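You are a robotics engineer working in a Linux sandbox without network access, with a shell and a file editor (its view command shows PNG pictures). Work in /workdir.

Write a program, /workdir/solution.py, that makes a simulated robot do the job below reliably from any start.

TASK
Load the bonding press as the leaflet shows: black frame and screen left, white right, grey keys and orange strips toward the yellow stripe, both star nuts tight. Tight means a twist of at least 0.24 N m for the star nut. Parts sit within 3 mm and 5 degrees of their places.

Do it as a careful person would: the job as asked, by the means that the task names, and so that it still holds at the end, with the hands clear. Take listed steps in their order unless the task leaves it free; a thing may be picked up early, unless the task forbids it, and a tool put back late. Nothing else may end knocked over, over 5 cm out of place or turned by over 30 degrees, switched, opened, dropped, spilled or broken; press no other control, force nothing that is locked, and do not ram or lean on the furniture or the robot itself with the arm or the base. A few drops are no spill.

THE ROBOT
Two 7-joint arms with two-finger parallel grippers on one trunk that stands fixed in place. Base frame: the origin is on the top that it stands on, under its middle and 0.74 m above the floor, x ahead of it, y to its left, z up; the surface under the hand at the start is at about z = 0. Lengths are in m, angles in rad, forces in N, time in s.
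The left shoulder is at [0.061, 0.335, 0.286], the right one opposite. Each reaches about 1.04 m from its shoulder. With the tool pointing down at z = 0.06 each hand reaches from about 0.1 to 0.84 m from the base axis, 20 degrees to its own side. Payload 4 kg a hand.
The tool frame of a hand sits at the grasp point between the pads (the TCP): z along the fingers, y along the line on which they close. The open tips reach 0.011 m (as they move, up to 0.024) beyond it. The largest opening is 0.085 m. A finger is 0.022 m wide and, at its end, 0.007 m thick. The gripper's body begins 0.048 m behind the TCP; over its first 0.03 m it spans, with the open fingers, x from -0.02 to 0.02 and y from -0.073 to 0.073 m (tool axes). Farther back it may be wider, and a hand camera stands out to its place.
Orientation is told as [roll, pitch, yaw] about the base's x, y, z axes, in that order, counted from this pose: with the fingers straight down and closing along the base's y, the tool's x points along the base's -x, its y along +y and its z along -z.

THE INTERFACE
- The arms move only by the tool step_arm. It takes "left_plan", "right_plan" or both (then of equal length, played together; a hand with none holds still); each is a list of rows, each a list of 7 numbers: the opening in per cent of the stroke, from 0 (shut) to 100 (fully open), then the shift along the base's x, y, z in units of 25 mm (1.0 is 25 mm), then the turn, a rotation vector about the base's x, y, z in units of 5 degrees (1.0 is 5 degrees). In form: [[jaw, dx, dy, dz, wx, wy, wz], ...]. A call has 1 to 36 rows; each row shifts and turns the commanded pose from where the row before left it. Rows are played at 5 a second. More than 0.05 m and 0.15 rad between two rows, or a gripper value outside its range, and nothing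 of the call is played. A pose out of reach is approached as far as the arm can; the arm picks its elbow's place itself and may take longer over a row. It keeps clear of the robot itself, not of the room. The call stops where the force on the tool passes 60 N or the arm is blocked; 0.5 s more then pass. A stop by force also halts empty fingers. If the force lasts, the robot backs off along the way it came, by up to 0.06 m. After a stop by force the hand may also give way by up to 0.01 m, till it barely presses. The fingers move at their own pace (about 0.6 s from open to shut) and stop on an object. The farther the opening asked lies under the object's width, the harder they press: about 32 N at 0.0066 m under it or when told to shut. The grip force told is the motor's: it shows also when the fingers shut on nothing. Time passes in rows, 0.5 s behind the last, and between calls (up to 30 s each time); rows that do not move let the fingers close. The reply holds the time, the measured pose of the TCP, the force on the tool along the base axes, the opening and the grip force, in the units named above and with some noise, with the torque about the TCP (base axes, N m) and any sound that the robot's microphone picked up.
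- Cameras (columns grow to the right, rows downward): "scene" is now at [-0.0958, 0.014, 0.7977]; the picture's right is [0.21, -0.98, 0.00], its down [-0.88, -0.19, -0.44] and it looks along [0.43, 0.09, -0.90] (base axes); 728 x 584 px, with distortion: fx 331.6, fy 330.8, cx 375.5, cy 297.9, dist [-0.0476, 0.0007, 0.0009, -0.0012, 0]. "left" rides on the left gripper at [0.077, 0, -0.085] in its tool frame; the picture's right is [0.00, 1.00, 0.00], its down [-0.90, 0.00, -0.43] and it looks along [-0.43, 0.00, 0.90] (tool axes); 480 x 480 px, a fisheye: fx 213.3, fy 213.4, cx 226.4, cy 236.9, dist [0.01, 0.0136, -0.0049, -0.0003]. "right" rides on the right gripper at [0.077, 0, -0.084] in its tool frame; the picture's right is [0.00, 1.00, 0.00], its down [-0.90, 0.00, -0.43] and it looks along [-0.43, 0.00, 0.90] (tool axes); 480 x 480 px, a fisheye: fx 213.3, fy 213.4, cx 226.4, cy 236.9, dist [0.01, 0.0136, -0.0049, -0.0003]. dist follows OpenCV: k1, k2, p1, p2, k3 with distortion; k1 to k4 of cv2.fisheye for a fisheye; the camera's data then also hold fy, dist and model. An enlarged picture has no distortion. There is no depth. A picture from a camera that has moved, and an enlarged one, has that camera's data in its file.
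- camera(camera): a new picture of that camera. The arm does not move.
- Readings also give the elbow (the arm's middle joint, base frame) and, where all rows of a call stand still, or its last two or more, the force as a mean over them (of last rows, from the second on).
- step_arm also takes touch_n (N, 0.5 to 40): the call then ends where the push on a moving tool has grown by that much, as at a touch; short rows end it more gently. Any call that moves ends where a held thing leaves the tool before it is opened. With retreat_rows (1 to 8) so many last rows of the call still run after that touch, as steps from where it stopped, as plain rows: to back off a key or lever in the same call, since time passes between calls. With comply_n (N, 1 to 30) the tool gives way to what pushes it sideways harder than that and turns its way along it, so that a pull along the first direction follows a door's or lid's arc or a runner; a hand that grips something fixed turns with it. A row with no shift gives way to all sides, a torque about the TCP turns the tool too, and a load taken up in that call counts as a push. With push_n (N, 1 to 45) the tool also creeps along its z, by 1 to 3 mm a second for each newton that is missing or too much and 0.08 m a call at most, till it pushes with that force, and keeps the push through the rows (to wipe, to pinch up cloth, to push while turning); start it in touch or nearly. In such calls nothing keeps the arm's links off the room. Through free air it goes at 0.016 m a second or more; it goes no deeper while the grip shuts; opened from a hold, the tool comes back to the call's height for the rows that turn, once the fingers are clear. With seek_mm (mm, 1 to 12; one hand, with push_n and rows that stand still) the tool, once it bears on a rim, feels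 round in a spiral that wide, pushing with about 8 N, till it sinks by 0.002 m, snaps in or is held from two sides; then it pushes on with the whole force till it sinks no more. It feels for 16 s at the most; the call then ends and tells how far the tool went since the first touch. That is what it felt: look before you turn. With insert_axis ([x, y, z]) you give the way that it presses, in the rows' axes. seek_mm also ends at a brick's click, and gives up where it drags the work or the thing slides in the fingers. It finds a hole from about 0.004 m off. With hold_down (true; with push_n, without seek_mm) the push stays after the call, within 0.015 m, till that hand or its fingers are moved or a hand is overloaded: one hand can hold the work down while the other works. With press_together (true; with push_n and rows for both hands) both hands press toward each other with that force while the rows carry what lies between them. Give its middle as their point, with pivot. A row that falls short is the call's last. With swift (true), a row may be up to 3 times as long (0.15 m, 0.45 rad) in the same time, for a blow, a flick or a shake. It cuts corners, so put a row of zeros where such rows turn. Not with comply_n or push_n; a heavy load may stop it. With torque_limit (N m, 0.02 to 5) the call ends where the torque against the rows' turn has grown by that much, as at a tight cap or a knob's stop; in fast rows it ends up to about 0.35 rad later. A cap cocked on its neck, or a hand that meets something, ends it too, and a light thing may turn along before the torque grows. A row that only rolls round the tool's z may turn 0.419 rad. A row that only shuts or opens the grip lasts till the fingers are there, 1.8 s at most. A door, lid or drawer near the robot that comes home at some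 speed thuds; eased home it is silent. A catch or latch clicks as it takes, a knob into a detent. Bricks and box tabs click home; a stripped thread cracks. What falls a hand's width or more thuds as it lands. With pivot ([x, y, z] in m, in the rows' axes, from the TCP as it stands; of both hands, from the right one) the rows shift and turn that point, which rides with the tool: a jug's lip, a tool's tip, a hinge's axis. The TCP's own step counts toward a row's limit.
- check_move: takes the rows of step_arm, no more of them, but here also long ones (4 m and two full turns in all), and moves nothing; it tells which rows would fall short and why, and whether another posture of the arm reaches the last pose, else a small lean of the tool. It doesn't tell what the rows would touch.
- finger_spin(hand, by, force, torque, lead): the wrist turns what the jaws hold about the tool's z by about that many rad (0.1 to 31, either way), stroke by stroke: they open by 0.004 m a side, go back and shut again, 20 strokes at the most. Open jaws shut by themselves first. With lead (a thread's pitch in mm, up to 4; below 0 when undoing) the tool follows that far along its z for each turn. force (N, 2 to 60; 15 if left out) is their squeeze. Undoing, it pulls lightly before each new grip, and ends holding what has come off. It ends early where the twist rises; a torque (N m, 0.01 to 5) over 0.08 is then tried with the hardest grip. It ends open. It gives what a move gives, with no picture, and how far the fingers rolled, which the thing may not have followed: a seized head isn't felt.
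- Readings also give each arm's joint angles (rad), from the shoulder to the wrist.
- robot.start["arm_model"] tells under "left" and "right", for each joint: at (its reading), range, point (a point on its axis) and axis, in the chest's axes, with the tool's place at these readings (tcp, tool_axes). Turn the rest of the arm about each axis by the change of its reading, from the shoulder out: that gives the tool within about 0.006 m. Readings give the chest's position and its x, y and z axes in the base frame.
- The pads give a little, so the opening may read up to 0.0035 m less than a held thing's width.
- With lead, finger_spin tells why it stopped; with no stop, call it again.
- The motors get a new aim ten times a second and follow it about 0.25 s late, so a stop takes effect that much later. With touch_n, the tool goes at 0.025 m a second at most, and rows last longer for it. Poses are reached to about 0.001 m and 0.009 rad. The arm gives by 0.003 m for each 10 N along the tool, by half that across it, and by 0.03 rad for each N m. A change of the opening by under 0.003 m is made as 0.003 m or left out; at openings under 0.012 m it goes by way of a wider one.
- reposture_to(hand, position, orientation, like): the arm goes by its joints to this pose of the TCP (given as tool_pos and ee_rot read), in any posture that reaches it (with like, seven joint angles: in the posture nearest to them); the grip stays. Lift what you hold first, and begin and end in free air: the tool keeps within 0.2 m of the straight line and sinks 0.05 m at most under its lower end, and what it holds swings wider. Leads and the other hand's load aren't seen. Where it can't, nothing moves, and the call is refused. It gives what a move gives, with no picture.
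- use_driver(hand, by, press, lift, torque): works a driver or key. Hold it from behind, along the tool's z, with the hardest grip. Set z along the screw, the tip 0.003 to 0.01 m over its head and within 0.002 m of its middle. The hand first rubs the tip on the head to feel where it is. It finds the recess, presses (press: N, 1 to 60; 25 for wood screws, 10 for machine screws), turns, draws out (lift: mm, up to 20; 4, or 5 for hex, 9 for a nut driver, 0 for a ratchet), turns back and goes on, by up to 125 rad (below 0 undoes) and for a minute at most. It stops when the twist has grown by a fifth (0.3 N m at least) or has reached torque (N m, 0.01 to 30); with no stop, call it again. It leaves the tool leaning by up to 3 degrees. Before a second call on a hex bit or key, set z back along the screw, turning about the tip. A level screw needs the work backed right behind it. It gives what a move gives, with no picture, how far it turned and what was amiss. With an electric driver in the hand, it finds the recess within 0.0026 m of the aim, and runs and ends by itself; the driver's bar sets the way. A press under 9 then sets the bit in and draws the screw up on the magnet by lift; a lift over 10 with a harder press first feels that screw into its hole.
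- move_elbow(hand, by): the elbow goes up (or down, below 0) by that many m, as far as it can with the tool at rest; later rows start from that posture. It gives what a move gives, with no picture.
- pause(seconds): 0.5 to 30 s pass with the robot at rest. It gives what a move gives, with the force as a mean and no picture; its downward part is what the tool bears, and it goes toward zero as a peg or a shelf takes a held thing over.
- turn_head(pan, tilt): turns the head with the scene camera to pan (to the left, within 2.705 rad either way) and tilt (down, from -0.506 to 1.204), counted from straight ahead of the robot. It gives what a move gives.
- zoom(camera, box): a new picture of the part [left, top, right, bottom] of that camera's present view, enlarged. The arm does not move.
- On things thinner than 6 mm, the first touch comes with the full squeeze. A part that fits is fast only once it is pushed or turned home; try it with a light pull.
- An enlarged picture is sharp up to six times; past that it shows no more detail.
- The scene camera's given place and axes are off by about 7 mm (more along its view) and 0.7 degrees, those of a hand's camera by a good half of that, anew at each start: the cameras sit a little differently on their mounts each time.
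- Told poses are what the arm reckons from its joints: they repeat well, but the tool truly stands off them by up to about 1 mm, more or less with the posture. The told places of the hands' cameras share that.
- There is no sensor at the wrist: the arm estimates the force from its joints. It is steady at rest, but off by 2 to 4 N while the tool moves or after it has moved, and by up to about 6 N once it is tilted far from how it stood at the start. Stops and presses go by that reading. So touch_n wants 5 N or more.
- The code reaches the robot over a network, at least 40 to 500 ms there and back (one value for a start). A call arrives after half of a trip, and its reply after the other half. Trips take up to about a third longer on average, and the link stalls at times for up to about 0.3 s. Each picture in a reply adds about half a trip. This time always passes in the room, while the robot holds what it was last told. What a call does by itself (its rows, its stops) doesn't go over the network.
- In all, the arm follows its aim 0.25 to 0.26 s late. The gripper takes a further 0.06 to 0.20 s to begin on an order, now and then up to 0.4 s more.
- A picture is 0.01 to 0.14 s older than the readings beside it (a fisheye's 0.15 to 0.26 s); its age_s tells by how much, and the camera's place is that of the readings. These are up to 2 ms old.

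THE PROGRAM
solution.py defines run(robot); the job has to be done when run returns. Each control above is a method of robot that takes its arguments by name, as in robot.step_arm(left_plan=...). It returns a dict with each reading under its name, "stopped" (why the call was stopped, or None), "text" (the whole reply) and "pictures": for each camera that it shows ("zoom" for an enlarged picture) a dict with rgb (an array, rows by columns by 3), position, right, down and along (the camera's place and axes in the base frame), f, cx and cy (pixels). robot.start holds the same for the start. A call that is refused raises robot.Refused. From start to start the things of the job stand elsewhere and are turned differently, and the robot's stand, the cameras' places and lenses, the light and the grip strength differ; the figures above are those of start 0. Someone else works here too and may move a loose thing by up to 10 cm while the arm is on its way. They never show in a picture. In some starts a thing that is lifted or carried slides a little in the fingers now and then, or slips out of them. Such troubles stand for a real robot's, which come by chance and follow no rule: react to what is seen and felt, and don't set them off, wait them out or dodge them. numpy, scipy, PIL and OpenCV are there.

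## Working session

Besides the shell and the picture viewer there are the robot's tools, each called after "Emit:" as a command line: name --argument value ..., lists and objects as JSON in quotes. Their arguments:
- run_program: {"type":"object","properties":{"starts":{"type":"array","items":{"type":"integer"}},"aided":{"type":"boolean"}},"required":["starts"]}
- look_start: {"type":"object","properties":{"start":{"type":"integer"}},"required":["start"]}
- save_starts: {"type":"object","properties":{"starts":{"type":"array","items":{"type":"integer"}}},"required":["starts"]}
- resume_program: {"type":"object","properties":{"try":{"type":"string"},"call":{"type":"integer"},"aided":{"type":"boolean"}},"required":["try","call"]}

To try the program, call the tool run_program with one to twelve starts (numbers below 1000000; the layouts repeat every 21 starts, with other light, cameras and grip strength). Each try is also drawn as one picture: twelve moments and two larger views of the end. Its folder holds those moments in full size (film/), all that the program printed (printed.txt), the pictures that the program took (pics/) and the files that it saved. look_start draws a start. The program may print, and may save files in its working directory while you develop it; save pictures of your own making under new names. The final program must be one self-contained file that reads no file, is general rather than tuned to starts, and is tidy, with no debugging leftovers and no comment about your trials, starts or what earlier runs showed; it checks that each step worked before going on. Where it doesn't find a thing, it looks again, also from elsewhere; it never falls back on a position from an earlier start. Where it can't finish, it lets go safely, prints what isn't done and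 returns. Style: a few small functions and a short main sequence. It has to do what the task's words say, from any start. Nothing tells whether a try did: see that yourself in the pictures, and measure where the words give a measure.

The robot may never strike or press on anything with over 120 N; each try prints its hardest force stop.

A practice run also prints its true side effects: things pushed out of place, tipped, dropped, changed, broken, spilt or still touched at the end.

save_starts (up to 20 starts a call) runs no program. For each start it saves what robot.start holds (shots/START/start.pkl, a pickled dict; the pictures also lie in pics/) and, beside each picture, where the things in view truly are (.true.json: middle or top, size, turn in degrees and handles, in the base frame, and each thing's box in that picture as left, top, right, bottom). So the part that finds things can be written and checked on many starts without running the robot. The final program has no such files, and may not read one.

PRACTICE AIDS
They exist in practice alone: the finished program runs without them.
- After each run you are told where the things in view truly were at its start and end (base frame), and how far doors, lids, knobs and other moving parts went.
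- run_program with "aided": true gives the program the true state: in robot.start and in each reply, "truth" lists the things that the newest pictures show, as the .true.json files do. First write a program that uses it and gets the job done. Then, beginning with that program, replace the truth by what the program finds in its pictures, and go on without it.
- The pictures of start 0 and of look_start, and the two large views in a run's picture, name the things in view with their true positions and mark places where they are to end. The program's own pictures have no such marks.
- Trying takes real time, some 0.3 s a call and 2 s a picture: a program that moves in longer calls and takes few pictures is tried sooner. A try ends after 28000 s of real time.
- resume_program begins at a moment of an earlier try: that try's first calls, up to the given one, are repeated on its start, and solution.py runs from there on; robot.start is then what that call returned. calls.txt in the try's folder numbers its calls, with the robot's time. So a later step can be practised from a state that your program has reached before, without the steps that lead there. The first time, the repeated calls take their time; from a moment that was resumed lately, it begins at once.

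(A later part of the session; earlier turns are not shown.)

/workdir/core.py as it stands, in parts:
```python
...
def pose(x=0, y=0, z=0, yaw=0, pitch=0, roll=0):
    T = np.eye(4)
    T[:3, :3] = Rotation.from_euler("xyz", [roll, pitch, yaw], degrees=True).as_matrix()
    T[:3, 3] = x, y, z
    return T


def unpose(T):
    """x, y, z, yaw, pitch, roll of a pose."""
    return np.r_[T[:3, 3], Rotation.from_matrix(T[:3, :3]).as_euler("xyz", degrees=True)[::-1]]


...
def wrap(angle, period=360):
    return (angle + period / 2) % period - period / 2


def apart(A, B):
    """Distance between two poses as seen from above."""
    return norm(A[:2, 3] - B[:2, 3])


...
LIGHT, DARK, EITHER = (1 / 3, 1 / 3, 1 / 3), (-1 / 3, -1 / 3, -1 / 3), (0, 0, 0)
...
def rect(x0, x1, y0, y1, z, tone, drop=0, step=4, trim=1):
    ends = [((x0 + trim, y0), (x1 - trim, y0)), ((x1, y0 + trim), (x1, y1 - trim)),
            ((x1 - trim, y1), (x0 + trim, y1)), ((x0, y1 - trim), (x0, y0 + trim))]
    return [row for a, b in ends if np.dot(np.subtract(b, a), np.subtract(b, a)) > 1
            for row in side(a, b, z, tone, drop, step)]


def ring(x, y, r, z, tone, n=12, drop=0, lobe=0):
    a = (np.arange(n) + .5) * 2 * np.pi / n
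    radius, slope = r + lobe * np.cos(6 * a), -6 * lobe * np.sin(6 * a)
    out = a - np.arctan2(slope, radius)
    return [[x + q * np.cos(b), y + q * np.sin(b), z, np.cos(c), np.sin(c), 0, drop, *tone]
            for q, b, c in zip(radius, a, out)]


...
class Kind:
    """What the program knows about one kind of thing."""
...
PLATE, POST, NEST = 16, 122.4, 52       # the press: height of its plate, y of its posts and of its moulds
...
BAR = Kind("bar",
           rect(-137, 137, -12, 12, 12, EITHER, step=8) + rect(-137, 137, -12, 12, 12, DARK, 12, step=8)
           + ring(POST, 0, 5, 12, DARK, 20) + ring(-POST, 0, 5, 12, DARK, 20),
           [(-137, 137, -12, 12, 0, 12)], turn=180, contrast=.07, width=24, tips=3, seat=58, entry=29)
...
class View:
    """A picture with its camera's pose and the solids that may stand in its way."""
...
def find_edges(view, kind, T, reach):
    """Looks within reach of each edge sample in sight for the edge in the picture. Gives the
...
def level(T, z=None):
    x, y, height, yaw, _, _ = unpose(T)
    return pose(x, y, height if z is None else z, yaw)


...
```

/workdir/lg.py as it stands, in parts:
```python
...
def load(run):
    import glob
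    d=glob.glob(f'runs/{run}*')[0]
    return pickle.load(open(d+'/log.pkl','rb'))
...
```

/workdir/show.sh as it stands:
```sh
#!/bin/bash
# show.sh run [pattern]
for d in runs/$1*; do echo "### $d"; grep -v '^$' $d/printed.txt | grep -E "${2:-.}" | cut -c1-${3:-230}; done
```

```bash
cd /workdir && ./show.sh 016 'inspect|bear_down|calibr|STOP|SOUND|REFUSED|gone|missed|moved|False' 150 | grep -v "bear_down -> True short -\?0\." | awk '!/gone/ || n++<6'; python3 lg.py 016_start1/ bar 3 1.0 1 535 536 537 2>&1 | tail -1
```

```text
### runs/016_start1
calibrated left [-1.78  7.7  -4.26  0.08  0.12  0.25] [257.89 149.81   0.    -0.53   0.     0.  ] [0.85, 0.71, 0.93, 0.67, 0.97, 0.67]
calibrated right [ 1.58  1.13 -8.06 -0.05 -0.07 -0.09] [258.71 149.3    0.     0.6    0.     0.  ] [0.92, 0.71, 0.91, 0.69, 0.86, 0.71]
 [158] inspect -> seated truth [258 202  30] 90.0 t0 lies [-0.14  0.82 -0.91  0.02  0.03 -0.01]
      touch [267.6, 184] 9 stopped in row 9 ( of 11 z 0.0463 [0.0, 0.2, 1.1] bear_down
 [186] bear_down -> True short -1.2
 [193] inspect -> seated truth [258  98  30] -90.0 t0 lies [-0.47 -0.93 -0.92  0.2  -0.06  0.02]
 [226] inspect -> seated truth [259 202  27] -90.0 t0 lies [-0.26  0.1   0.08  0.14 -0.08  0.02]
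      touch [376.9, 252] 9 stopped in row 25  of 25 z 0.0451 [-0.1, 1.6, 2.5] bear_down
 [259] inspect -> seated truth [257  98  27] -90.0 t0 lies [ 0.3  -0.09 -0.29 -0.16 -0.02  0.01]
      touch [433.8, 286] 9 stopped in row 20  of 20 z 0.0521 [-0.3, 1.7, 1.4] bear_down
   STOP [436.1, 287] step_arm stopped in row 8 (left hand): the held thing left the tool; the commanded pose is now the measured one
   STOP [437.7, 288] step_arm stopped in row 3 (left hand): the held thing left the tool; the commanded pose is now the measured one
 [288] bear_down -> False short 3.8
   STOP [439.1, 289] step_arm stopped in row 3 (left hand): the held thing left the tool; the commanded pose is now the measured one
 [289] set_in -> False
 [296] inspect -> astray truth [258 201  31] -90.0 t0 lies [ -0.09  -1.2   14.47  -0.48 -12.36   0.21]
 [309] grasp -> False
   STOP [513.4, 333] step_arm stopped in row 1 (right hand): the held thing left the tool; the commanded pose is now the measured one
      touch [524.8, 336] 9 stopped in row 4 ( of 4 z 0.0534 [1.2, -1.1, 2.7] bear_down
 [336] bear_down -> True short 2.3
 [343] inspect -> seated truth [259 203  31] -90.0 t0 lies [ 0.74  0.74 -0.05 -0.13 -0.04  0.01]
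      touch [574.5, 369] 9 stopped in row 19  of 19 z 0.0508 [0.0, 2.0, 2.1] bear_down
 [369] bear_down -> True short 1.4
 [376] inspect -> seated truth [259  99  32] -90.0 t1 lies [ 0.72  0.35  0.   -0.01 -0.06 -0.01]
 [410] inspect -> seated truth [258 203  35] -90.0 t0 lies [-0.39  0.51 -0.86 -0.15 -0.01 -0.01]
 [444] inspect -> seated truth [257  99  36] -90.0 t1 lies [-0.12  0.58  0.49 -0.08 -0.04  0.01]
 [478] inspect -> seated truth [259 202  48] -90.0 t0 lies [-0.18  0.17 -0.65  0.3  -0.01  0.01]
 [486] approach -> gone
 [527] inspect -> seated truth [258  98  48] -90.0 t1 lies [-1.51 -0.33 -1.33  0.05 -0.04 -0.01]
 [533] approach -> gone
 [666] approach -> gone
 [802] approach -> gone
 [932] approach -> gone
 [1071] approach -> gone
### runs/016_start13
calibrated left [-0.34 -1.    1.52  0.08  0.12  0.36] [208.11  99.93   0.    -0.03   0.     0.  ] [0.79, 0.67, 0.9, 0.7, 0.92, 0.71]
calibrated right [-1.67  0.18 -2.62  0.01 -0.03  0.22] [207.74 100.38   0.    -0.14   0.     0.  ] [0.94, 0.7, 0.96, 0.69, 0.93, 0.72]
 [109] bear_down -> True short -1.4
 [116] inspect -> seated truth [208 152  30] -90.0 t0 lies [ 0.15 -0.2  -0.42  0.25 -0.09 -0.01]
 [150] inspect -> seated truth [208  48  30] -90.0 t0 lies [-0.24 -0.71 -0.59 -0.05 -0.04  0.03]
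 [175] bear_down -> True short 1.0
 [182] inspect -> seated truth [208 152  27] -90.0 t0 lies [-0.58  0.28 -0.04  0.03 -0.05 -0.01]
   STOP [369.0, 252] step_arm stopped in row 28 (right hand): the held thing left the tool; the commanded pose is now the measured one
 [252] set_in -> False
 [325] inspect -> seated truth [207  49  27] -90.0 t0 lies [ 0.03  0.26 -0.33  0.01  0.    0.03]
      touch [506.4, 352] 9 stopped in row 20  of 20 z 0.0515 [-1.1, 2.4, 2.9] bear_down
      touch [512.1, 354] 9 stopped in row 4 ( of 4 z 0.0513 [-1.0, 1.7, 1.3] bear_down
 [354] bear_down -> True short 2.0
 [361] inspect -> seated truth [208 153  32] -90.0 t1 lies [ 1.07  1.23  0.73 -0.15  0.02 -0.01]
      touch [560.1, 387] 9 stopped in row 20  of 20 z 0.0508 [1.3, 1.2, 1.7] bear_down
      touch [566.2, 389] 9 stopped in row 5 ( of 5 z 0.0509 [0.6, 2.7, 3.2] bear_down
 [389] bear_down -> True short 2.3
 [396] inspect -> seated truth [210  48  32] -90.0 t1 lies [ 1.17 -0.41  0.04  0.12 -0.08 -0.01]
 [430] inspect -> seated truth [209 152  36] -90.0 t1 lies [ 0.69  0.82  0.24  0.09  0.03 -0.01]
 [464] inspect -> seated truth [209  48  36] -90.0 t1 lies [-0.05 -0.34 -0.57  0.29 -0.09 -0.02]
 [491] bear_down -> True short 1.4
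 [498] inspect -> seated truth [207 152  48] -90.0 t1 lies [0.07 0.96 0.44 0.16 0.02 0.02]
 [545] inspect -> seated truth [209  49  48] -90.0 t1 lies [ 0.61  0.23 -0.09  0.17 -0.05 -0.05]
      touch [826.8, 569] 9 stopped in row 26  of 34 z 0.0956 [-1.3, 1.1, -2.7] bear_down
 [578] inspect -> seated truth [207 100  64] -90.0 t0 lies [-0.63  0.03 -0.16 -0.08 -0.01 -0.01]
      touch [887.7, 605] 9 stopped in row 22  of 22 z 0.0298 [-0.5, 0.6, 0.2] bear_down
 [612] inspect -> astray truth [340  77  10] -60.0 t0 lies [ 132.61 -146.14  -71.13   29.68   -0.01   -0.05]
      touch [933.8, 637] 9 stopped in row 16  of 22 z 0.109 [1.2, -0.7, 1.6] bear_down
 [637] bear_down -> True short 8.5
 [655] inspect -> seated truth [208 222  80] -58.0 t0 lies [  0.79  -0.06  -0.08 -27.98  -0.01   0.01]
      touch [1185.2, 678] 9 stopped in row 16  of 22 z 0.1077 [0.3, 0.6, 0.0] bear_down
 [678] bear_down -> True short 7.5
 [696] inspect -> seated truth [208 -22  80] -177.0 t0 lies [ -0.38  -0.93  -0.41 -26.86  -0.     0.  ]
### runs/016_start16
calibrated left [ 1.47  0.91 -2.36  0.09  0.21  0.27] [258.07 149.42   0.    -0.11   0.     0.  ] [0.88, 0.69, 0.95, 0.73, 0.97, 0.69]
calibrated right [ 2.71  2.39 -8.22  0.03  0.17  0.21] [257.84 150.17   0.     0.02   0.     0.  ] [0.97, 0.68, 0.96, 0.7, 0.94, 0.71]
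      touch [180.4, 111] 9 stopped in row 10  of 10 z 0.0402 [1.1, 1.8, 1.6] bear_down
 [118] inspect -> seated truth [258 202  30] -90.0 t0 lies [-0.61  0.16 -0.6   0.03 -0.05 -0.02]
   STOP [237.0, 145] step_arm stopped in row 5 (right hand): the held thing left the tool; the commanded pose is now the measured one
 [145] set_in -> False
   STOP [270.0, 167] step_arm stopped in row 5 (right hand): the held thing left the tool; the commanded pose is now the measured one
 [167] set_in -> False
      touch [322.4, 201] 9 stopped in row 9 ( of 11 z 0.0459 [2.0, 1.4, 2.5] bear_down
 [210] inspect -> seated truth [258  98  30] -90.0 t0 lies [-0.33 -0.65 -0.75 -0.38 -0.03  0.  ]
      touch [381.1, 236] 9 stopped in row 25  of 25 z 0.0443 [-1.4, 1.5, 2.0] bear_down
 [243] inspect -> seated truth [259 202  27] -90.0 t0 lies [-0.26  0.04 -0.41  0.02 -0.14 -0.03]
      touch [432.6, 268] 9 stopped in row 24  of 24 z 0.0424 [0.3, -0.2, 2.6] bear_down
 [275] inspect -> seated truth [257  98  27] -90.0 t0 lies [ 0.13 -0.27 -0.07 -0.11  0.01 -0.  ]
      touch [498.2, 303] 9 stopped in row 20  of 20 z 0.0517 [-0.2, 0.9, 3.4] bear_down
 [310] inspect -> seated truth [258 202  31] -90.0 t0 lies [ 0.62 -0.07  0.25  0.21 -0.   -0.03]
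      touch [545.3, 335] 9 stopped in row 20  of 20 z 0.0505 [0.7, 1.1, 2.2] bear_down
 [335] bear_down -> True short 1.2
 [342] inspect -> seated truth [258  98  32] -90.0 t1 lies [ 0.22 -0.37  0.59 -0.06 -0.7   0.53]
 [377] inspect -> seated truth [257 203  35] -90.0 t0 lies [-1.2   0.79 -0.6  -0.07 -0.   -0.  ]
 [410] inspect -> seated truth [259  99  36] -90.0 t1 lies [ 0.07  0.21 -0.31  0.08 -0.04 -0.02]
 [442] inspect -> seated truth [259 202  48] -90.0 t0 lies [ 0.17 -0.51 -0.2  -0.04  0.03 -0.03]
 [474] inspect -> seated truth [258  99  48] 90.0 t1 lies [-0.2  -0.31 -0.51 -0.3  -0.03 -0.03]
 [498] bear_down -> True short -1.0
 [505] inspect -> seated truth [257 151  64] -90.0 t0 lies [ 0.94  0.25 -0.21 -0.07 -0.   -0.  ]
 [538] inspect -> astray truth [396 124  10] -104.0 t0 lies [ 138.06 -147.72  -70.52  -13.54   -0.02   -0.02]
      touch [903.9, 563] 9 stopped in row 18  of 22 z 0.108 [1.3, 2.3, 2.2] bear_down
 [563] bear_down -> True short 7.5
 [591] inspect -> seated truth [258 272  80] -123.0 t0 lies [ 0.49 -0.32  0.38 27.05 -0.01 -0.03]
      touch [1163.0, 614] 9 stopped in row 15  of 21 z 0.1081 [1.0, 0.3, 5.1] bear_down
 [614] bear_down -> True short 7.7
 [632] inspect -> seated truth [258  28  80] 1.0 t0 lies [  0.06  -0.62  -1.01 -29.45  -0.01   0.02]
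### runs/016_start19
calibrated left [ 3.02 -0.8  -5.2   0.13  0.34  0.14] [257.61 -50.03   0.     0.44   0.     0.  ] [0.9, 0.69, 0.94, 0.66, 0.96, 0.71]
calibrated right [-0.95  0.63 -0.63  0.07  0.13  0.13] [257.94 -49.47   0.    -0.     0.     0.  ] [0.95, 0.69, 0.96, 0.69, 0.85, 0.73]
 [218] inspect -> seated truth [258   2  30] -90.0 t0 lies [ 0.29 -0.07  0.09  0.17  0.06 -0.01]
 [252] inspect -> seated truth [ 258 -102   30] 90.0 t0 lies [-0.26 -0.4  -0.47 -0.   -0.05 -0.02]
 [285] inspect -> seated truth [259   2  27] -90.0 t0 lies [-0.17 -0.25 -0.33 -0.18 -0.05 -0.03]
 [317] inspect -> seated truth [ 257 -102   27] -90.0 t0 lies [ 0.3  -0.   -0.26 -0.3   0.03  0.03]
      touch [596.1, 343] 9 stopped in row 20  of 20 z 0.0504 [-0.3, 1.4, 4.1] bear_down
 [345] bear_down -> True short 1.5
 [352] inspect -> seated truth [258   1  32] -90.0 t1 lies [ 0.79 -0.94  0.56 -0.12  0.03 -0.  ]
 [385] inspect -> seated truth [ 260 -102   32] -90.0 t1 lies [ 0.87 -0.47 -0.58  0.11 -0.06 -0.  ]
 [417] inspect -> seated truth [259   3  36] -90.0 t1 lies [ 0.05 -0.05  0.15 -0.05  0.03 -0.02]
 [450] inspect -> seated truth [ 259 -102   36] -90.0 t1 lies [-0.05 -0.86 -0.73 -0.06 -0.09 -0.02]
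 [476] bear_down -> True short 1.3
 [483] inspect -> seated truth [259   3  48] -90.0 t1 lies [0.42 0.23 0.82 0.1  0.01 0.01]
 [496] drag -> False
 [542] inspect -> seated truth [ 259 -101   48] 90.0 t1 lies [-0.27  0.61 -0.07  0.18 -0.05 -0.  ]
      touch [1179.0, 679] 9 stopped in row 34  of 34 z 0.0871 [2.1, -1.8, -0.3] bear_down
 [686] inspect -> seated truth [258 -49  64] -90.0 t0 lies [ 0.41  0.04  0.2  -0.18  0.02 -0.  ]
      touch [1242.5, 712] 9 stopped in row 15  of 22 z 0.108 [2.0, 2.3, 3.9] bear_down
 [712] bear_down -> True short 8.1
 [730] inspect -> seated truth [258  72  80] 57.0 t0 lies [ 0.1   0.2  -0.55 26.84  0.02 -0.01]
      touch [1525.6, 768] 9 stopped in row 22  of 22 z 0.0337 [2.4, -2.9, 0.7] bear_down
 [768] bear_down -> True short 1.0
 [775] inspect -> astray truth [ 366 -360   10] -2.0 t0 lies [ 107.55 -187.15  -70.25   27.78    0.01   -0.01]
      touch [1584.3, 801] 9 stopped in row 13  of 22 z 0.1072 [4.9, -2.4, 1.2] bear_down
 [801] bear_down -> True short 7.6
 [824] inspect -> seated truth [ 258 -172   80] -5.0 t0 lies [-0.5   0.6  -1.32 25.48 -0.01  0.01]
FileNotFoundError: [Errno 2] No such file or directory: 'runs/016_start1/film/log.pkl'
```

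```bash
cd /workdir && sed -i "s|d=glob.glob(f'runs/{run}\*')\[0\]|d=sorted(glob.glob(f'runs/{run}*'))[0]|" lg.py && sed -i 's|for d in runs/$1\*; do|for d in $(ls -d runs/$1 2>/dev/null \|\| ls -d runs/$1*); do|' show.sh && ./show.sh 016_start1 'bar' 170 | head -12; python3 lg.py 016_start1 bar 3 1.0 1 535 536 537 && python3 lg.py 016_start1 bar0 3 1.0 0 535 536 537 && python3 -c "
import cv2,numpy as np
cv2.imwrite('view/bar.png',np.vstack([cv2.imread('view/bar.png'),cv2.imread('view/bar0.png')]))"
```

```text
### runs/016_start1
 [127] detect left bar -> [[242.52 516.66  -5.23   5.54  -1.83   8.46]] q=0.64/7 #47
== bar 0 at call [806.0, 527]
 [527] route <bar [242.52 516.66  -5.23   5.54  -1.83   8.46]> -> <left cost 62 grip [  6.22  -0.    31.58 180.   -15.     0.  ] to [  0.   0.  58. -90.]>
 [533] look_at <bar [242.52 516.66  -5.23   5.54  -1.83   8.46]> -> None q=0.47/54 #144 truth [363 168   6] -92.0 t0
 [662] detect None bar -> [[370.4  159.27  -7.27  86.96  -0.01   0.01]] q=0.82/28 #200
 [662] search bar -> <bar [370.4  159.27  -7.27  86.96  -0.01   0.01]>
 [662] route <bar [370.4  159.27  -7.27  86.96  -0.01   0.01]> -> <left cost 0 grip [ 0.   0.  35.5  0.  -0.   0. ] to [129.28  -9.05  -7.27  86.37] DRAG>
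 [666] look_at <bar [370.4  159.27  -7.27  86.96  -0.01   0.01]> -> None q=0.43/54 #201 truth [363 168   6] -92.0 t0
 [798] detect None bar -> [[370.45 159.3   -7.33  86.96  -0.01   0.01]] q=0.80/26 #258
 [798] search bar -> <bar [370.45 159.3   -7.33  86.96  -0.01   0.01]>
 [798] route <bar [370.45 159.3   -7.33  86.96  -0.01   0.01]> -> <left cost 0 grip [ 0.   0.  35.5  0.  -0.   0. ] to [129.34  -9.02  -7.33  86.36] DRAG>
```

View /workdir/view/bar.png

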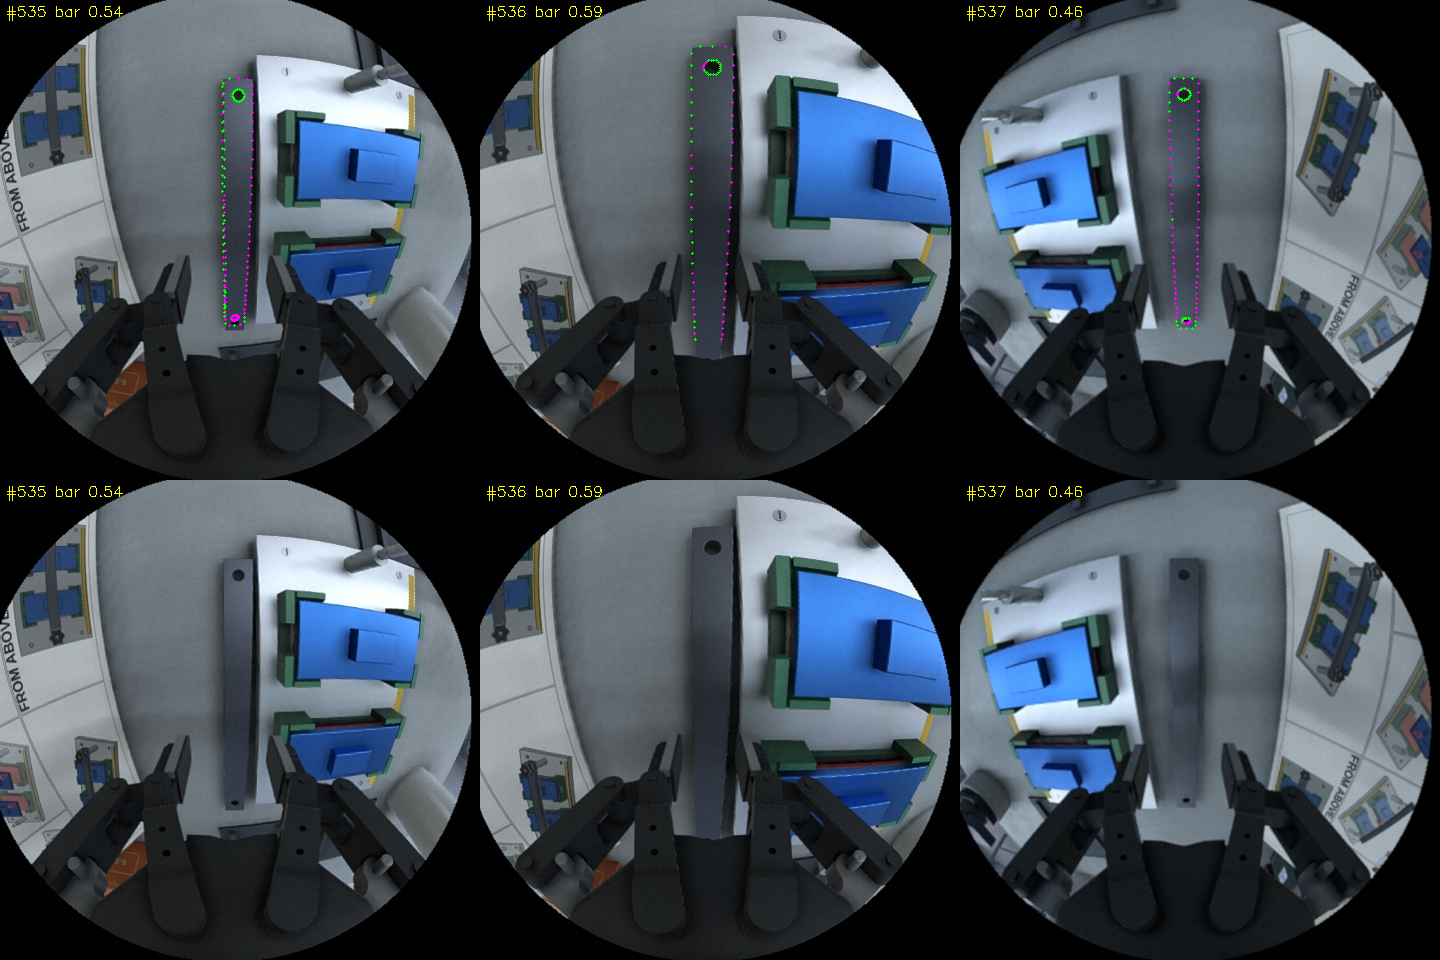

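```bash
cd /workdir && cat > t3.py <<'E'
from lg import *
runs={'010':(417,146,-85),'016_start1':(363,168,-92),'016_start13':(338,77,-90),'016_start16':(396,124,-74),'016_start19':(380,-131,-101),'007':(428,37,-88)}
D=[]
for r,(x,y,yaw) in runs.items():
    L=load(r); seen={}
    for f in L['fits']:
        if f['kind']!='bar' or len(f['v'])>1: continue
        true=apart(f['T'],pose(x,y))<18 and abs(wrap(unpose(f['T'])[3]-yaw,180))<4 and abs(f['T'][2,3])<15
        other=apart(f['T'],pose(x,y))>60 and 'detect' in f['who']
        if not(true or other): continue
        k=(f['v'][0],true)
        if k not in seen or f['q']>seen[k]['q']: seen[k]=f
    ks=sorted(seen)
    T=[k for k in ks if k[1]]; F=sorted([k for k in ks if not k[1]],key=lambda k:-seen[k]['q'])
    for k in (T[:14]+T[-3:] if len(T)>17 else T)+F[:8]:
        D.append(dict(run=r,i=k[0],true=k[1],pic=L['pics'][k[0]],f=seen[k]))
pickle.dump(D,open('view/bars.pkl','wb'))
E
python3 t3.py; cat > t4.py <<'E'
from lg import *
D=pickle.load(open('view/bars.pkl','rb'))
def V(d): p=d['pic']; return View({**p['lens'],'rgb':cv2.imdecode(p['lens']['rgb'],1)},p['T'],p['solids'])
groups={'topE':rect(-137,137,-12,12,12,EITHER,step=8),'dark':rect(-137,137,-12,12,12,DARK,12,step=8),'blue':rect(-137,137,-12,12,12,(0,-1,1),12,step=8),'hole':ring(POST,0,5,12,DARK,20)+ring(-POST,0,5,12,DARK,20)}
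for d in D:
    v=V(d); T=level(d['f']['T']); s=f"{d['run'][-7:]} #{d['i']} {'T' if d['true'] else 'F'} q{d['f']['q']:.2f} {d['f']['who'][0][:6]} {v.lens.get('model','pin')[:4]} z{T[2,3]:.0f}"
    for n,e in groups.items():
        r=find_edges(v,Kind('x',e,BAR.boxes),T,.6)
        if r is None: s+=f' | {n} -'; continue
        ok=abs(r[2])<np.maximum(.8,.3*r[3]); s+=f" | {n} n{len(ok)} ok{ok.mean():.1f} {np.percentile(r[4],25):.2f}/{np.median(r[4]):.2f}"
    print(s)
E
python3 t4.py | awk 'NR%1==0' | cut -c1-170 | head -90
```

```text
010 #8 T q0.90 detect fish z0 | topE n74 ok0.9 0.13/0.19 | dark n74 ok0.9 0.13/0.18 | blue n74 ok0.4 0.00/0.01 | hole n40 ok0.9 0.54/0.68
010 #19 T q0.72 settle pin z1 | topE n74 ok0.7 0.12/0.17 | dark n74 ok0.6 0.11/0.16 | blue n74 ok0.4 0.00/0.02 | hole n40 ok0.9 0.75/0.82
010 #124 T q0.72 settle fish z-1 | topE n74 ok0.8 0.11/0.15 | dark n74 ok0.5 0.05/0.11 | blue n74 ok0.6 0.02/0.03 | hole n40 ok0.7 0.36/0.49
010 #125 T q0.57 settle fish z-0 | topE n67 ok0.8 0.08/0.13 | dark n67 ok0.4 0.03/0.07 | blue n67 ok0.5 0.02/0.03 | hole n24 ok0.7 0.34/0.40
010 #8 F q0.41 detect fish z-0 | topE n74 ok0.7 0.04/0.05 | dark n74 ok0.6 0.03/0.05 | blue n74 ok0.2 0.00/0.00 | hole n40 ok0.4 0.01/0.07
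_start1 #173 T q0.31 detect fish z15 | topE n74 ok0.5 0.03/0.16 | dark n74 ok0.3 0.00/0.05 | blue n74 ok0.3 0.01/0.03 | hole n40 ok0.6 0.13/0.48
_start1 #179 T q0.43 detect fish z-0 | topE n74 ok0.7 0.02/0.16 | dark n74 ok0.6 0.00/0.13 | blue n74 ok0.2 0.00/0.00 | hole n40 ok0.4 0.01/0.08
_start1 #180 T q0.40 settle pin z-1 | topE n74 ok0.7 0.02/0.07 | dark n74 ok0.6 0.01/0.03 | blue n74 ok0.2 0.00/0.00 | hole n40 ok0.3 0.00/0.02
_start1 #181 T q0.38 settle pin z14 | topE n74 ok0.7 0.01/0.06 | dark n74 ok0.6 0.01/0.03 | blue n74 ok0.2 0.00/0.00 | hole n40 ok0.2 0.01/0.03
_start1 #196 T q0.82 detect radi z-4 | topE n74 ok0.8 0.43/0.52 | dark n74 ok0.7 0.46/0.54 | blue n74 ok0.1 0.00/0.01 | hole n40 ok0.9 0.47/0.51
_start1 #197 T q0.82 settle pin z-7 | topE n74 ok0.9 0.31/0.40 | dark n74 ok0.6 0.22/0.30 | blue n74 ok0.3 0.00/0.01 | hole n40 ok1.0 0.32/0.48
_start1 #201 T q0.43 settle fish z-7 | topE n74 ok0.7 0.10/0.20 | dark n74 ok0.1 0.00/0.03 | blue n74 ok0.7 0.05/0.06 | hole n40 ok0.5 0.01/0.33
_start1 #214 T q0.57 detect fish z14 | topE n49 ok0.7 0.03/0.34 | dark n49 ok0.6 0.02/0.31 | blue n49 ok0.1 0.00/0.01 | hole n20 ok0.7 0.24/0.28
_start1 #216 T q0.42 settle pin z13 | topE n74 ok0.7 0.02/0.12 | dark n74 ok0.7 0.01/0.03 | blue n74 ok0.2 0.00/0.00 | hole n40 ok0.4 0.02/0.18
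_start1 #238 T q0.44 detect fish z-1 | topE n74 ok0.7 0.03/0.17 | dark n74 ok0.7 0.00/0.12 | blue n74 ok0.3 0.00/0.00 | hole n40 ok0.3 0.00/0.18
_start1 #240 T q0.37 settle pin z-0 | topE n74 ok0.8 0.02/0.07 | dark n74 ok0.5 0.01/0.06 | blue n74 ok0.2 0.00/0.00 | hole n40 ok0.3 0.01/0.02
_start1 #241 T q0.37 settle pin z13 | topE n74 ok0.7 0.02/0.06 | dark n74 ok0.6 0.01/0.03 | blue n74 ok0.1 0.00/0.00 | hole n40 ok0.4 0.01/0.03
_start1 #255 T q0.78 detect radi z-5 | topE n74 ok0.8 0.42/0.53 | dark n74 ok0.8 0.46/0.54 | blue n74 ok0.2 0.00/0.01 | hole n40 ok0.8 0.47/0.49
_start1 #256 T q0.80 settle pin z-7 | topE n74 ok0.9 0.30/0.42 | dark n74 ok0.7 0.19/0.29 | blue n74 ok0.2 0.00/0.01 | hole n40 ok1.0 0.36/0.49
_start1 #532 T q0.80 settle pin z-8 | topE n74 ok0.9 0.31/0.41 | dark n74 ok0.6 0.22/0.30 | blue n74 ok0.2 0.00/0.01 | hole n40 ok1.0 0.34/0.47
_start1 #535 T q0.54 settle fish z-4 | topE n74 ok0.4 0.11/0.19 | dark n74 ok0.4 0.02/0.07 | blue n74 ok0.4 0.04/0.05 | hole n40 ok0.3 0.33/0.44
_start1 #536 T q0.59 settle fish z2 | topE n60 ok0.2 0.07/0.17 | dark n62 ok0.4 0.02/0.04 | blue n62 ok0.5 0.03/0.04 | hole n20 ok0.2 0.23/0.47
_start1 #498 F q0.70 detect fish z-0 | topE n48 ok0.9 0.32/0.37 | dark n49 ok0.8 0.05/0.08 | blue n49 ok0.2 0.00/0.00 | hole n20 ok0.4 0.00/0.24
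_start1 #431 F q0.68 detect fish z-0 | topE n50 ok0.9 0.30/0.34 | dark n50 ok0.8 0.05/0.08 | blue n50 ok0.3 0.00/0.00 | hole n20 ok0.5 0.05/0.32
_start1 #486 F q0.68 detect fish z30 | topE n42 ok0.9 0.40/0.46 | dark n42 ok0.6 0.17/0.32 | blue n42 ok0.2 0.00/0.01 | hole n20 ok0.4 0.02/0.34
_start1 #419 F q0.66 detect fish z14 | topE n43 ok0.9 0.43/0.46 | dark n43 ok0.5 0.23/0.37 | blue n43 ok0.1 0.00/0.00 | hole n20 ok0.2 0.03/0.37
_start1 #208 F q0.66 detect fish z30 | topE n40 ok0.9 0.40/0.46 | dark n40 ok0.5 0.20/0.36 | blue n40 ok0.2 0.00/0.00 | hole n20 ok0.2 0.00/0.29
_start1 #381 F q0.65 detect fish z15 | topE n43 ok0.9 0.42/0.45 | dark n43 ok0.6 0.22/0.38 | blue n43 ok0.1 0.00/0.00 | hole n20 ok0.2 0.01/0.30
_start1 #357 F q0.65 detect fish z-0 | topE n43 ok0.9 0.29/0.36 | dark n44 ok0.7 0.05/0.06 | blue n44 ok0.1 0.00/0.00 | hole n20 ok0.5 0.11/0.25
_start1 #33 F q0.65 detect fish z1 | topE n35 ok0.7 0.07/0.19 | dark n35 ok0.9 0.29/0.45 | blue n35 ok0.6 0.05/0.05 | hole n20 ok0.6 0.23/0.29
start13 #8 T q0.41 detect fish z1 | topE n74 ok0.5 0.06/0.11 | dark n74 ok0.6 0.05/0.10 | blue n74 ok0.3 0.01/0.02 | hole n40 ok0.5 0.08/0.32
start13 #21 T q0.32 settle pin z1 | topE n74 ok0.5 0.03/0.07 | dark n74 ok0.5 0.02/0.05 | blue n74 ok0.3 0.00/0.02 | hole n40 ok0.5 0.02/0.40
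start13 #25 T q0.73 detect fish z-0 | topE n66 ok0.8 0.09/0.15 | dark n67 ok0.7 0.07/0.15 | blue n67 ok0.7 0.03/0.04 | hole n20 ok1.0 0.43/0.46
start13 #28 T q0.80 settle pin z1 | topE n74 ok1.0 0.17/0.23 | dark n74 ok0.5 0.00/0.18 | blue n74 ok0.7 0.03/0.04 | hole n40 ok0.9 0.58/0.69
start13 #153 T q0.64 settle fish z-1 | topE n74 ok0.8 0.08/0.14 | dark n74 ok0.5 0.04/0.09 | blue n74 ok0.6 0.03/0.04 | hole n40 ok0.8 0.39/0.52
start13 #154 T q0.59 settle fish z-2 | topE n67 ok0.8 0.08/0.12 | dark n67 ok0.3 0.02/0.06 | blue n67 ok0.4 0.03/0.04 | hole n24 ok0.5 0.27/0.37
start13 #8 F q0.59 detect fish z-0 | topE n37 ok0.6 0.23/0.52 | dark n38 ok0.6 0.03/0.41 | blue n38 ok0.6 0.01/0.02 | hole n20 ok0.7 0.26/0.46
start13 #19 F q0.53 settle pin z-0 | topE n37 ok0.8 0.07/0.41 | dark n38 ok0.7 0.01/0.12 | blue n38 ok0.6 0.01/0.02 | hole n20 ok0.4 0.10/0.34
start13 #25 F q0.44 detect fish z-0 | topE n74 ok0.8 0.06/0.40 | dark n74 ok0.4 0.03/0.06 | blue n74 ok0.3 0.00/0.00 | hole n40 ok0.8 0.09/0.24
start16 #8 T q0.51 detect fish z0 | topE n74 ok0.6 0.16/0.22 | dark n74 ok0.5 0.15/0.21 | blue n74 ok0.1 0.00/0.00 | hole n40 ok0.7 0.03/0.27
start16 #20 T q0.34 settle pin z1 | topE n74 ok0.5 0.04/0.20 | dark n74 ok0.4 0.06/0.21 | blue n74 ok0.1 0.00/0.00 | hole n40 ok0.3 0.02/0.33
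start16 #27 T q0.83 detect fish z1 | topE n62 ok0.6 0.19/0.24 | dark n63 ok1.0 0.19/0.24 | blue n63 ok0.5 0.02/0.03 | hole n20 ok1.0 0.35/0.38
start16 #29 T q0.94 settle pin z1 | topE n74 ok1.0 0.15/0.18 | dark n74 ok1.0 0.16/0.21 | blue n74 ok0.5 0.02/0.03 | hole n40 ok0.9 0.37/0.61
start16 #127 T q0.67 settle fish z-0 | topE n74 ok0.9 0.15/0.22 | dark n74 ok0.4 0.00/0.07 | blue n74 ok0.5 0.02/0.03 | hole n40 ok0.8 0.49/0.62
start16 #128 T q0.65 settle fish z-0 | topE n61 ok0.9 0.13/0.21 | dark n61 ok0.3 0.01/0.06 | blue n61 ok0.7 0.02/0.04 | hole n20 ok1.0 0.41/0.48
start16 #21 F q0.58 settle pin z-0 | topE n74 ok0.7 0.25/0.36 | dark n74 ok0.5 0.01/0.36 | blue n74 ok0.3 0.00/0.02 | hole n40 ok0.3 0.20/0.43
start16 #8 F q0.49 detect fish z0 | topE n74 ok0.6 0.24/0.32 | dark n74 ok0.4 0.01/0.29 | blue n74 ok0.3 0.00/0.03 | hole n40 ok0.3 0.22/0.33
start16 #27 F q0.34 detect fish z0 | topE n45 ok0.5 0.02/0.08 | dark n46 ok0.4 0.00/0.03 | blue n46 ok0.4 0.01/0.01 | hole n20 ok0.7 0.49/0.65
start16 #23 F q0.15 settle pin z2 | topE n74 ok0.5 0.01/0.03 | dark n74 ok0.3 0.00/0.01 | blue n74 ok0.2 0.00/0.00 | hole n40 ok0.3 0.01/0.11
start16 #22 F q0.15 settle pin z0 | topE n22 ok0.5 0.01/0.05 | dark n23 ok0.3 0.00/0.01 | blue n23 ok0.3 0.00/0.00 | hole n20 ok0.3 0.01/0.03
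start19 #28 T q0.80 detect fish z2 | topE n74 ok0.8 0.13/0.16 | dark n74 ok0.9 0.11/0.15 | blue n74 ok0.6 0.03/0.04 | hole n40 ok0.7 0.48/0.50
start19 #35 T q0.68 settle pin z-1 | topE n74 ok0.5 0.08/0.18 | dark n74 ok0.4 0.16/0.19 | blue n74 ok0.5 0.03/0.04 | hole n40 ok0.6 0.50/0.54
start19 #158 T q0.52 settle fish z4 | topE n74 ok0.6 0.07/0.09 | dark n74 ok0.4 0.02/0.06 | blue n74 ok0.6 0.03/0.03 | hole n40 ok0.2 0.00/0.27
start19 #159 T q0.52 detect fish z-0 | topE n74 ok0.6 0.07/0.09 | dark n74 ok0.4 0.06/0.08 | blue n74 ok0.5 0.03/0.04 | hole n40 ok0.8 0.36/0.42
start19 #160 T q0.59 settle pin z-0 | topE n74 ok0.9 0.09/0.17 | dark n74 ok0.3 0.00/0.05 | blue n74 ok0.6 0.03/0.04 | hole n40 ok0.8 0.40/0.65
start19 #171 T q0.79 detect fish z1 | topE n74 ok0.8 0.12/0.17 | dark n74 ok0.8 0.11/0.16 | blue n74 ok0.6 0.03/0.04 | hole n40 ok0.7 0.50/0.52
start19 #172 T q0.68 settle pin z-2 | topE n74 ok0.8 0.07/0.15 | dark n74 ok0.5 0.00/0.17 | blue n74 ok0.6 0.03/0.04 | hole n40 ok0.5 0.49/0.55
start19 #175 T q0.47 settle fish z2 | topE n74 ok0.5 0.07/0.10 | dark n74 ok0.2 0.01/0.05 | blue n74 ok0.7 0.03/0.04 | hole n40 ok0.3 0.27/0.37
start19 #176 T q0.51 detect fish z-0 | topE n74 ok0.6 0.06/0.09 | dark n74 ok0.4 0.05/0.08 | blue n74 ok0.5 0.03/0.04 | hole n40 ok0.8 0.34/0.47
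start19 #177 T q0.53 settle pin z0 | topE n74 ok0.7 0.07/0.15 | dark n74 ok0.3 0.01/0.05 | blue n74 ok0.5 0.03/0.04 | hole n40 ok0.8 0.37/0.63
start19 #180 T q0.39 settle pin z12 | topE n74 ok0.5 0.04/0.09 | dark n74 ok0.5 0.02/0.08 | blue n74 ok0.4 0.01/0.03 | hole n40 ok0.5 0.02/0.33
start19 #188 T q0.75 detect fish z1 | topE n74 ok0.8 0.12/0.18 | dark n74 ok0.8 0.11/0.16 | blue n74 ok0.5 0.04/0.04 | hole n40 ok0.7 0.44/0.49
start19 #189 T q0.72 settle pin z-2 | topE n74 ok0.8 0.07/0.15 | dark n74 ok0.5 0.00/0.18 | blue n74 ok0.6 0.03/0.04 | hole n40 ok0.6 0.51/0.53
start19 #191 T q0.51 settle fish z-0 | topE n74 ok0.8 0.07/0.10 | dark n74 ok0.3 0.00/0.03 | blue n74 ok0.6 0.03/0.04 | hole n40 ok0.8 0.41/0.55
start19 #192 T q0.00 settle fish z-0 | topE n65 ok0.5 0.01/0.01 | dark n65 ok0.2 0.00/0.01 | blue n65 ok0.4 0.00/0.00 | hole n20 ok0.5 0.01/0.01
start19 #194 F q0.81 settle pin z1 | topE n65 ok0.9 0.11/0.18 | dark n65 ok0.9 0.09/0.23 | blue n65 ok0.4 0.01/0.02 | hole n40 ok0.7 0.47/0.71
start19 #193 F q0.76 detect fish z1 | topE n65 ok0.6 0.16/0.20 | dark n65 ok0.9 0.17/0.23 | blue n65 ok0.4 0.02/0.02 | hole n40 ok0.6 0.51/0.58
start19 #165 F q0.52 detect fish z-1 | topE n74 ok0.7 0.10/0.32 | dark n74 ok0.6 0.04/0.10 | blue n74 ok0.4 0.00/0.01 | hole n40 ok0.4 0.01/0.05
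start19 #166 F q0.50 settle pin z2 | topE n74 ok0.6 0.03/0.17 | dark n74 ok0.5 0.02/0.06 | blue n74 ok0.3 0.00/0.01 | hole n40 ok0.3 0.01/0.05
start19 #167 F q0.49 settle pin z16 | topE n74 ok0.8 0.03/0.16 | dark n74 ok0.6 0.02/0.08 | blue n74 ok0.4 0.00/0.01 | hole n40 ok0.4 0.02/0.06
start19 #183 F q0.47 settle pin z13 | topE n74 ok0.8 0.04/0.17 | dark n74 ok0.6 0.03/0.07 | blue n74 ok0.4 0.00/0.01 | hole n40 ok0.3 0.02/0.05
start19 #195 F q0.45 settle pin z-3 | topE n74 ok0.8 0.04/0.07 | dark n74 ok0.8 0.03/0.07 | blue n74 ok0.3 0.00/0.00 | hole n40 ok0.3 0.00/0.03
start19 #178 F q0.43 settle pin z-1 | topE n74 ok0.8 0.03/0.08 | dark n74 ok0.7 0.02/0.07 | blue n74 ok0.3 0.00/0.00 | hole n40 ok0.3 0.00/0.03
007 #8 T q0.68 detect fish z1 | topE n65 ok0.8 0.14/0.17 | dark n66 ok0.9 0.14/0.17 | blue n66 ok0.6 0.03/0.03 | hole n20 ok0.9 0.62/0.66
007 #20 T q0.46 detect pin z2 | topE n74 ok0.5 0.10/0.14 | dark n74 ok0.7 0.11/0.14 | blue n74 ok0.7 0.02/0.03 | hole n40 ok0.6 0.53/0.65
007 #26 T q0.68 detect fish z1 | topE n51 ok0.4 0.16/0.23 | dark n53 ok0.9 0.16/0.22 | blue n53 ok0.6 0.02/0.02 | hole n20 ok0.9 0.24/0.28
007 #30 T q0.61 detect pin z0 | topE n74 ok0.5 0.04/0.12 | dark n74 ok0.9 0.12/0.17 | blue n74 ok0.5 0.02/0.02 | hole n40 ok0.6 0.22/0.35
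007 #91 T q0.51 refit fish z-0 | topE n74 ok0.8 0.08/0.14 | dark n74 ok0.6 0.03/0.08 | blue n74 ok0.6 0.02/0.03 | hole n40 ok0.7 0.32/0.45
007 #92 T q0.51 refit fish z-0 | topE n71 ok0.9 0.08/0.15 | dark n71 ok0.5 0.03/0.07 | blue n71 ok0.7 0.02/0.02 | hole n40 ok0.7 0.31/0.42
007 #8 F q0.40 detect fish z-1 | topE n74 ok0.7 0.04/0.08 | dark n74 ok0.7 0.03/0.07 | blue n74 ok0.3 0.01/0.01 | hole n40 ok0.3 0.00/0.03
007 #21 F q0.39 detect pin z-1 | topE n74 ok0.7 0.03/0.07 | dark n74 ok0.6 0.03/0.06 | blue n74 ok0.4 0.01/0.01 | hole n40 ok0.2 0.00/0.03
007 #23 F q0.38 detect pin z-1 | topE n74 ok0.7 0.03/0.07 | dark n74 ok0.6 0.01/0.04 | blue n74 ok0.5 0.01/0.02 | hole n40 ok0.4 0.01/0.03
007 #22 F q0.28 detect pin z2 | topE n74 ok0.5 0.06/0.12 | dark n74 ok0.6 0.04/0.11 | blue n74 ok0.5 0.01/0.03 | hole n40 ok0.3 0.02/0.04
007 #26 F q0.23 detect fish z-1 | topE n71 ok0.5 0.02/0.07 | dark n72 ok0.4 0.02/0.06 | blue n72 ok0.2 0.00/0.01 | hole n40 ok0.6 0.13/0.44
```

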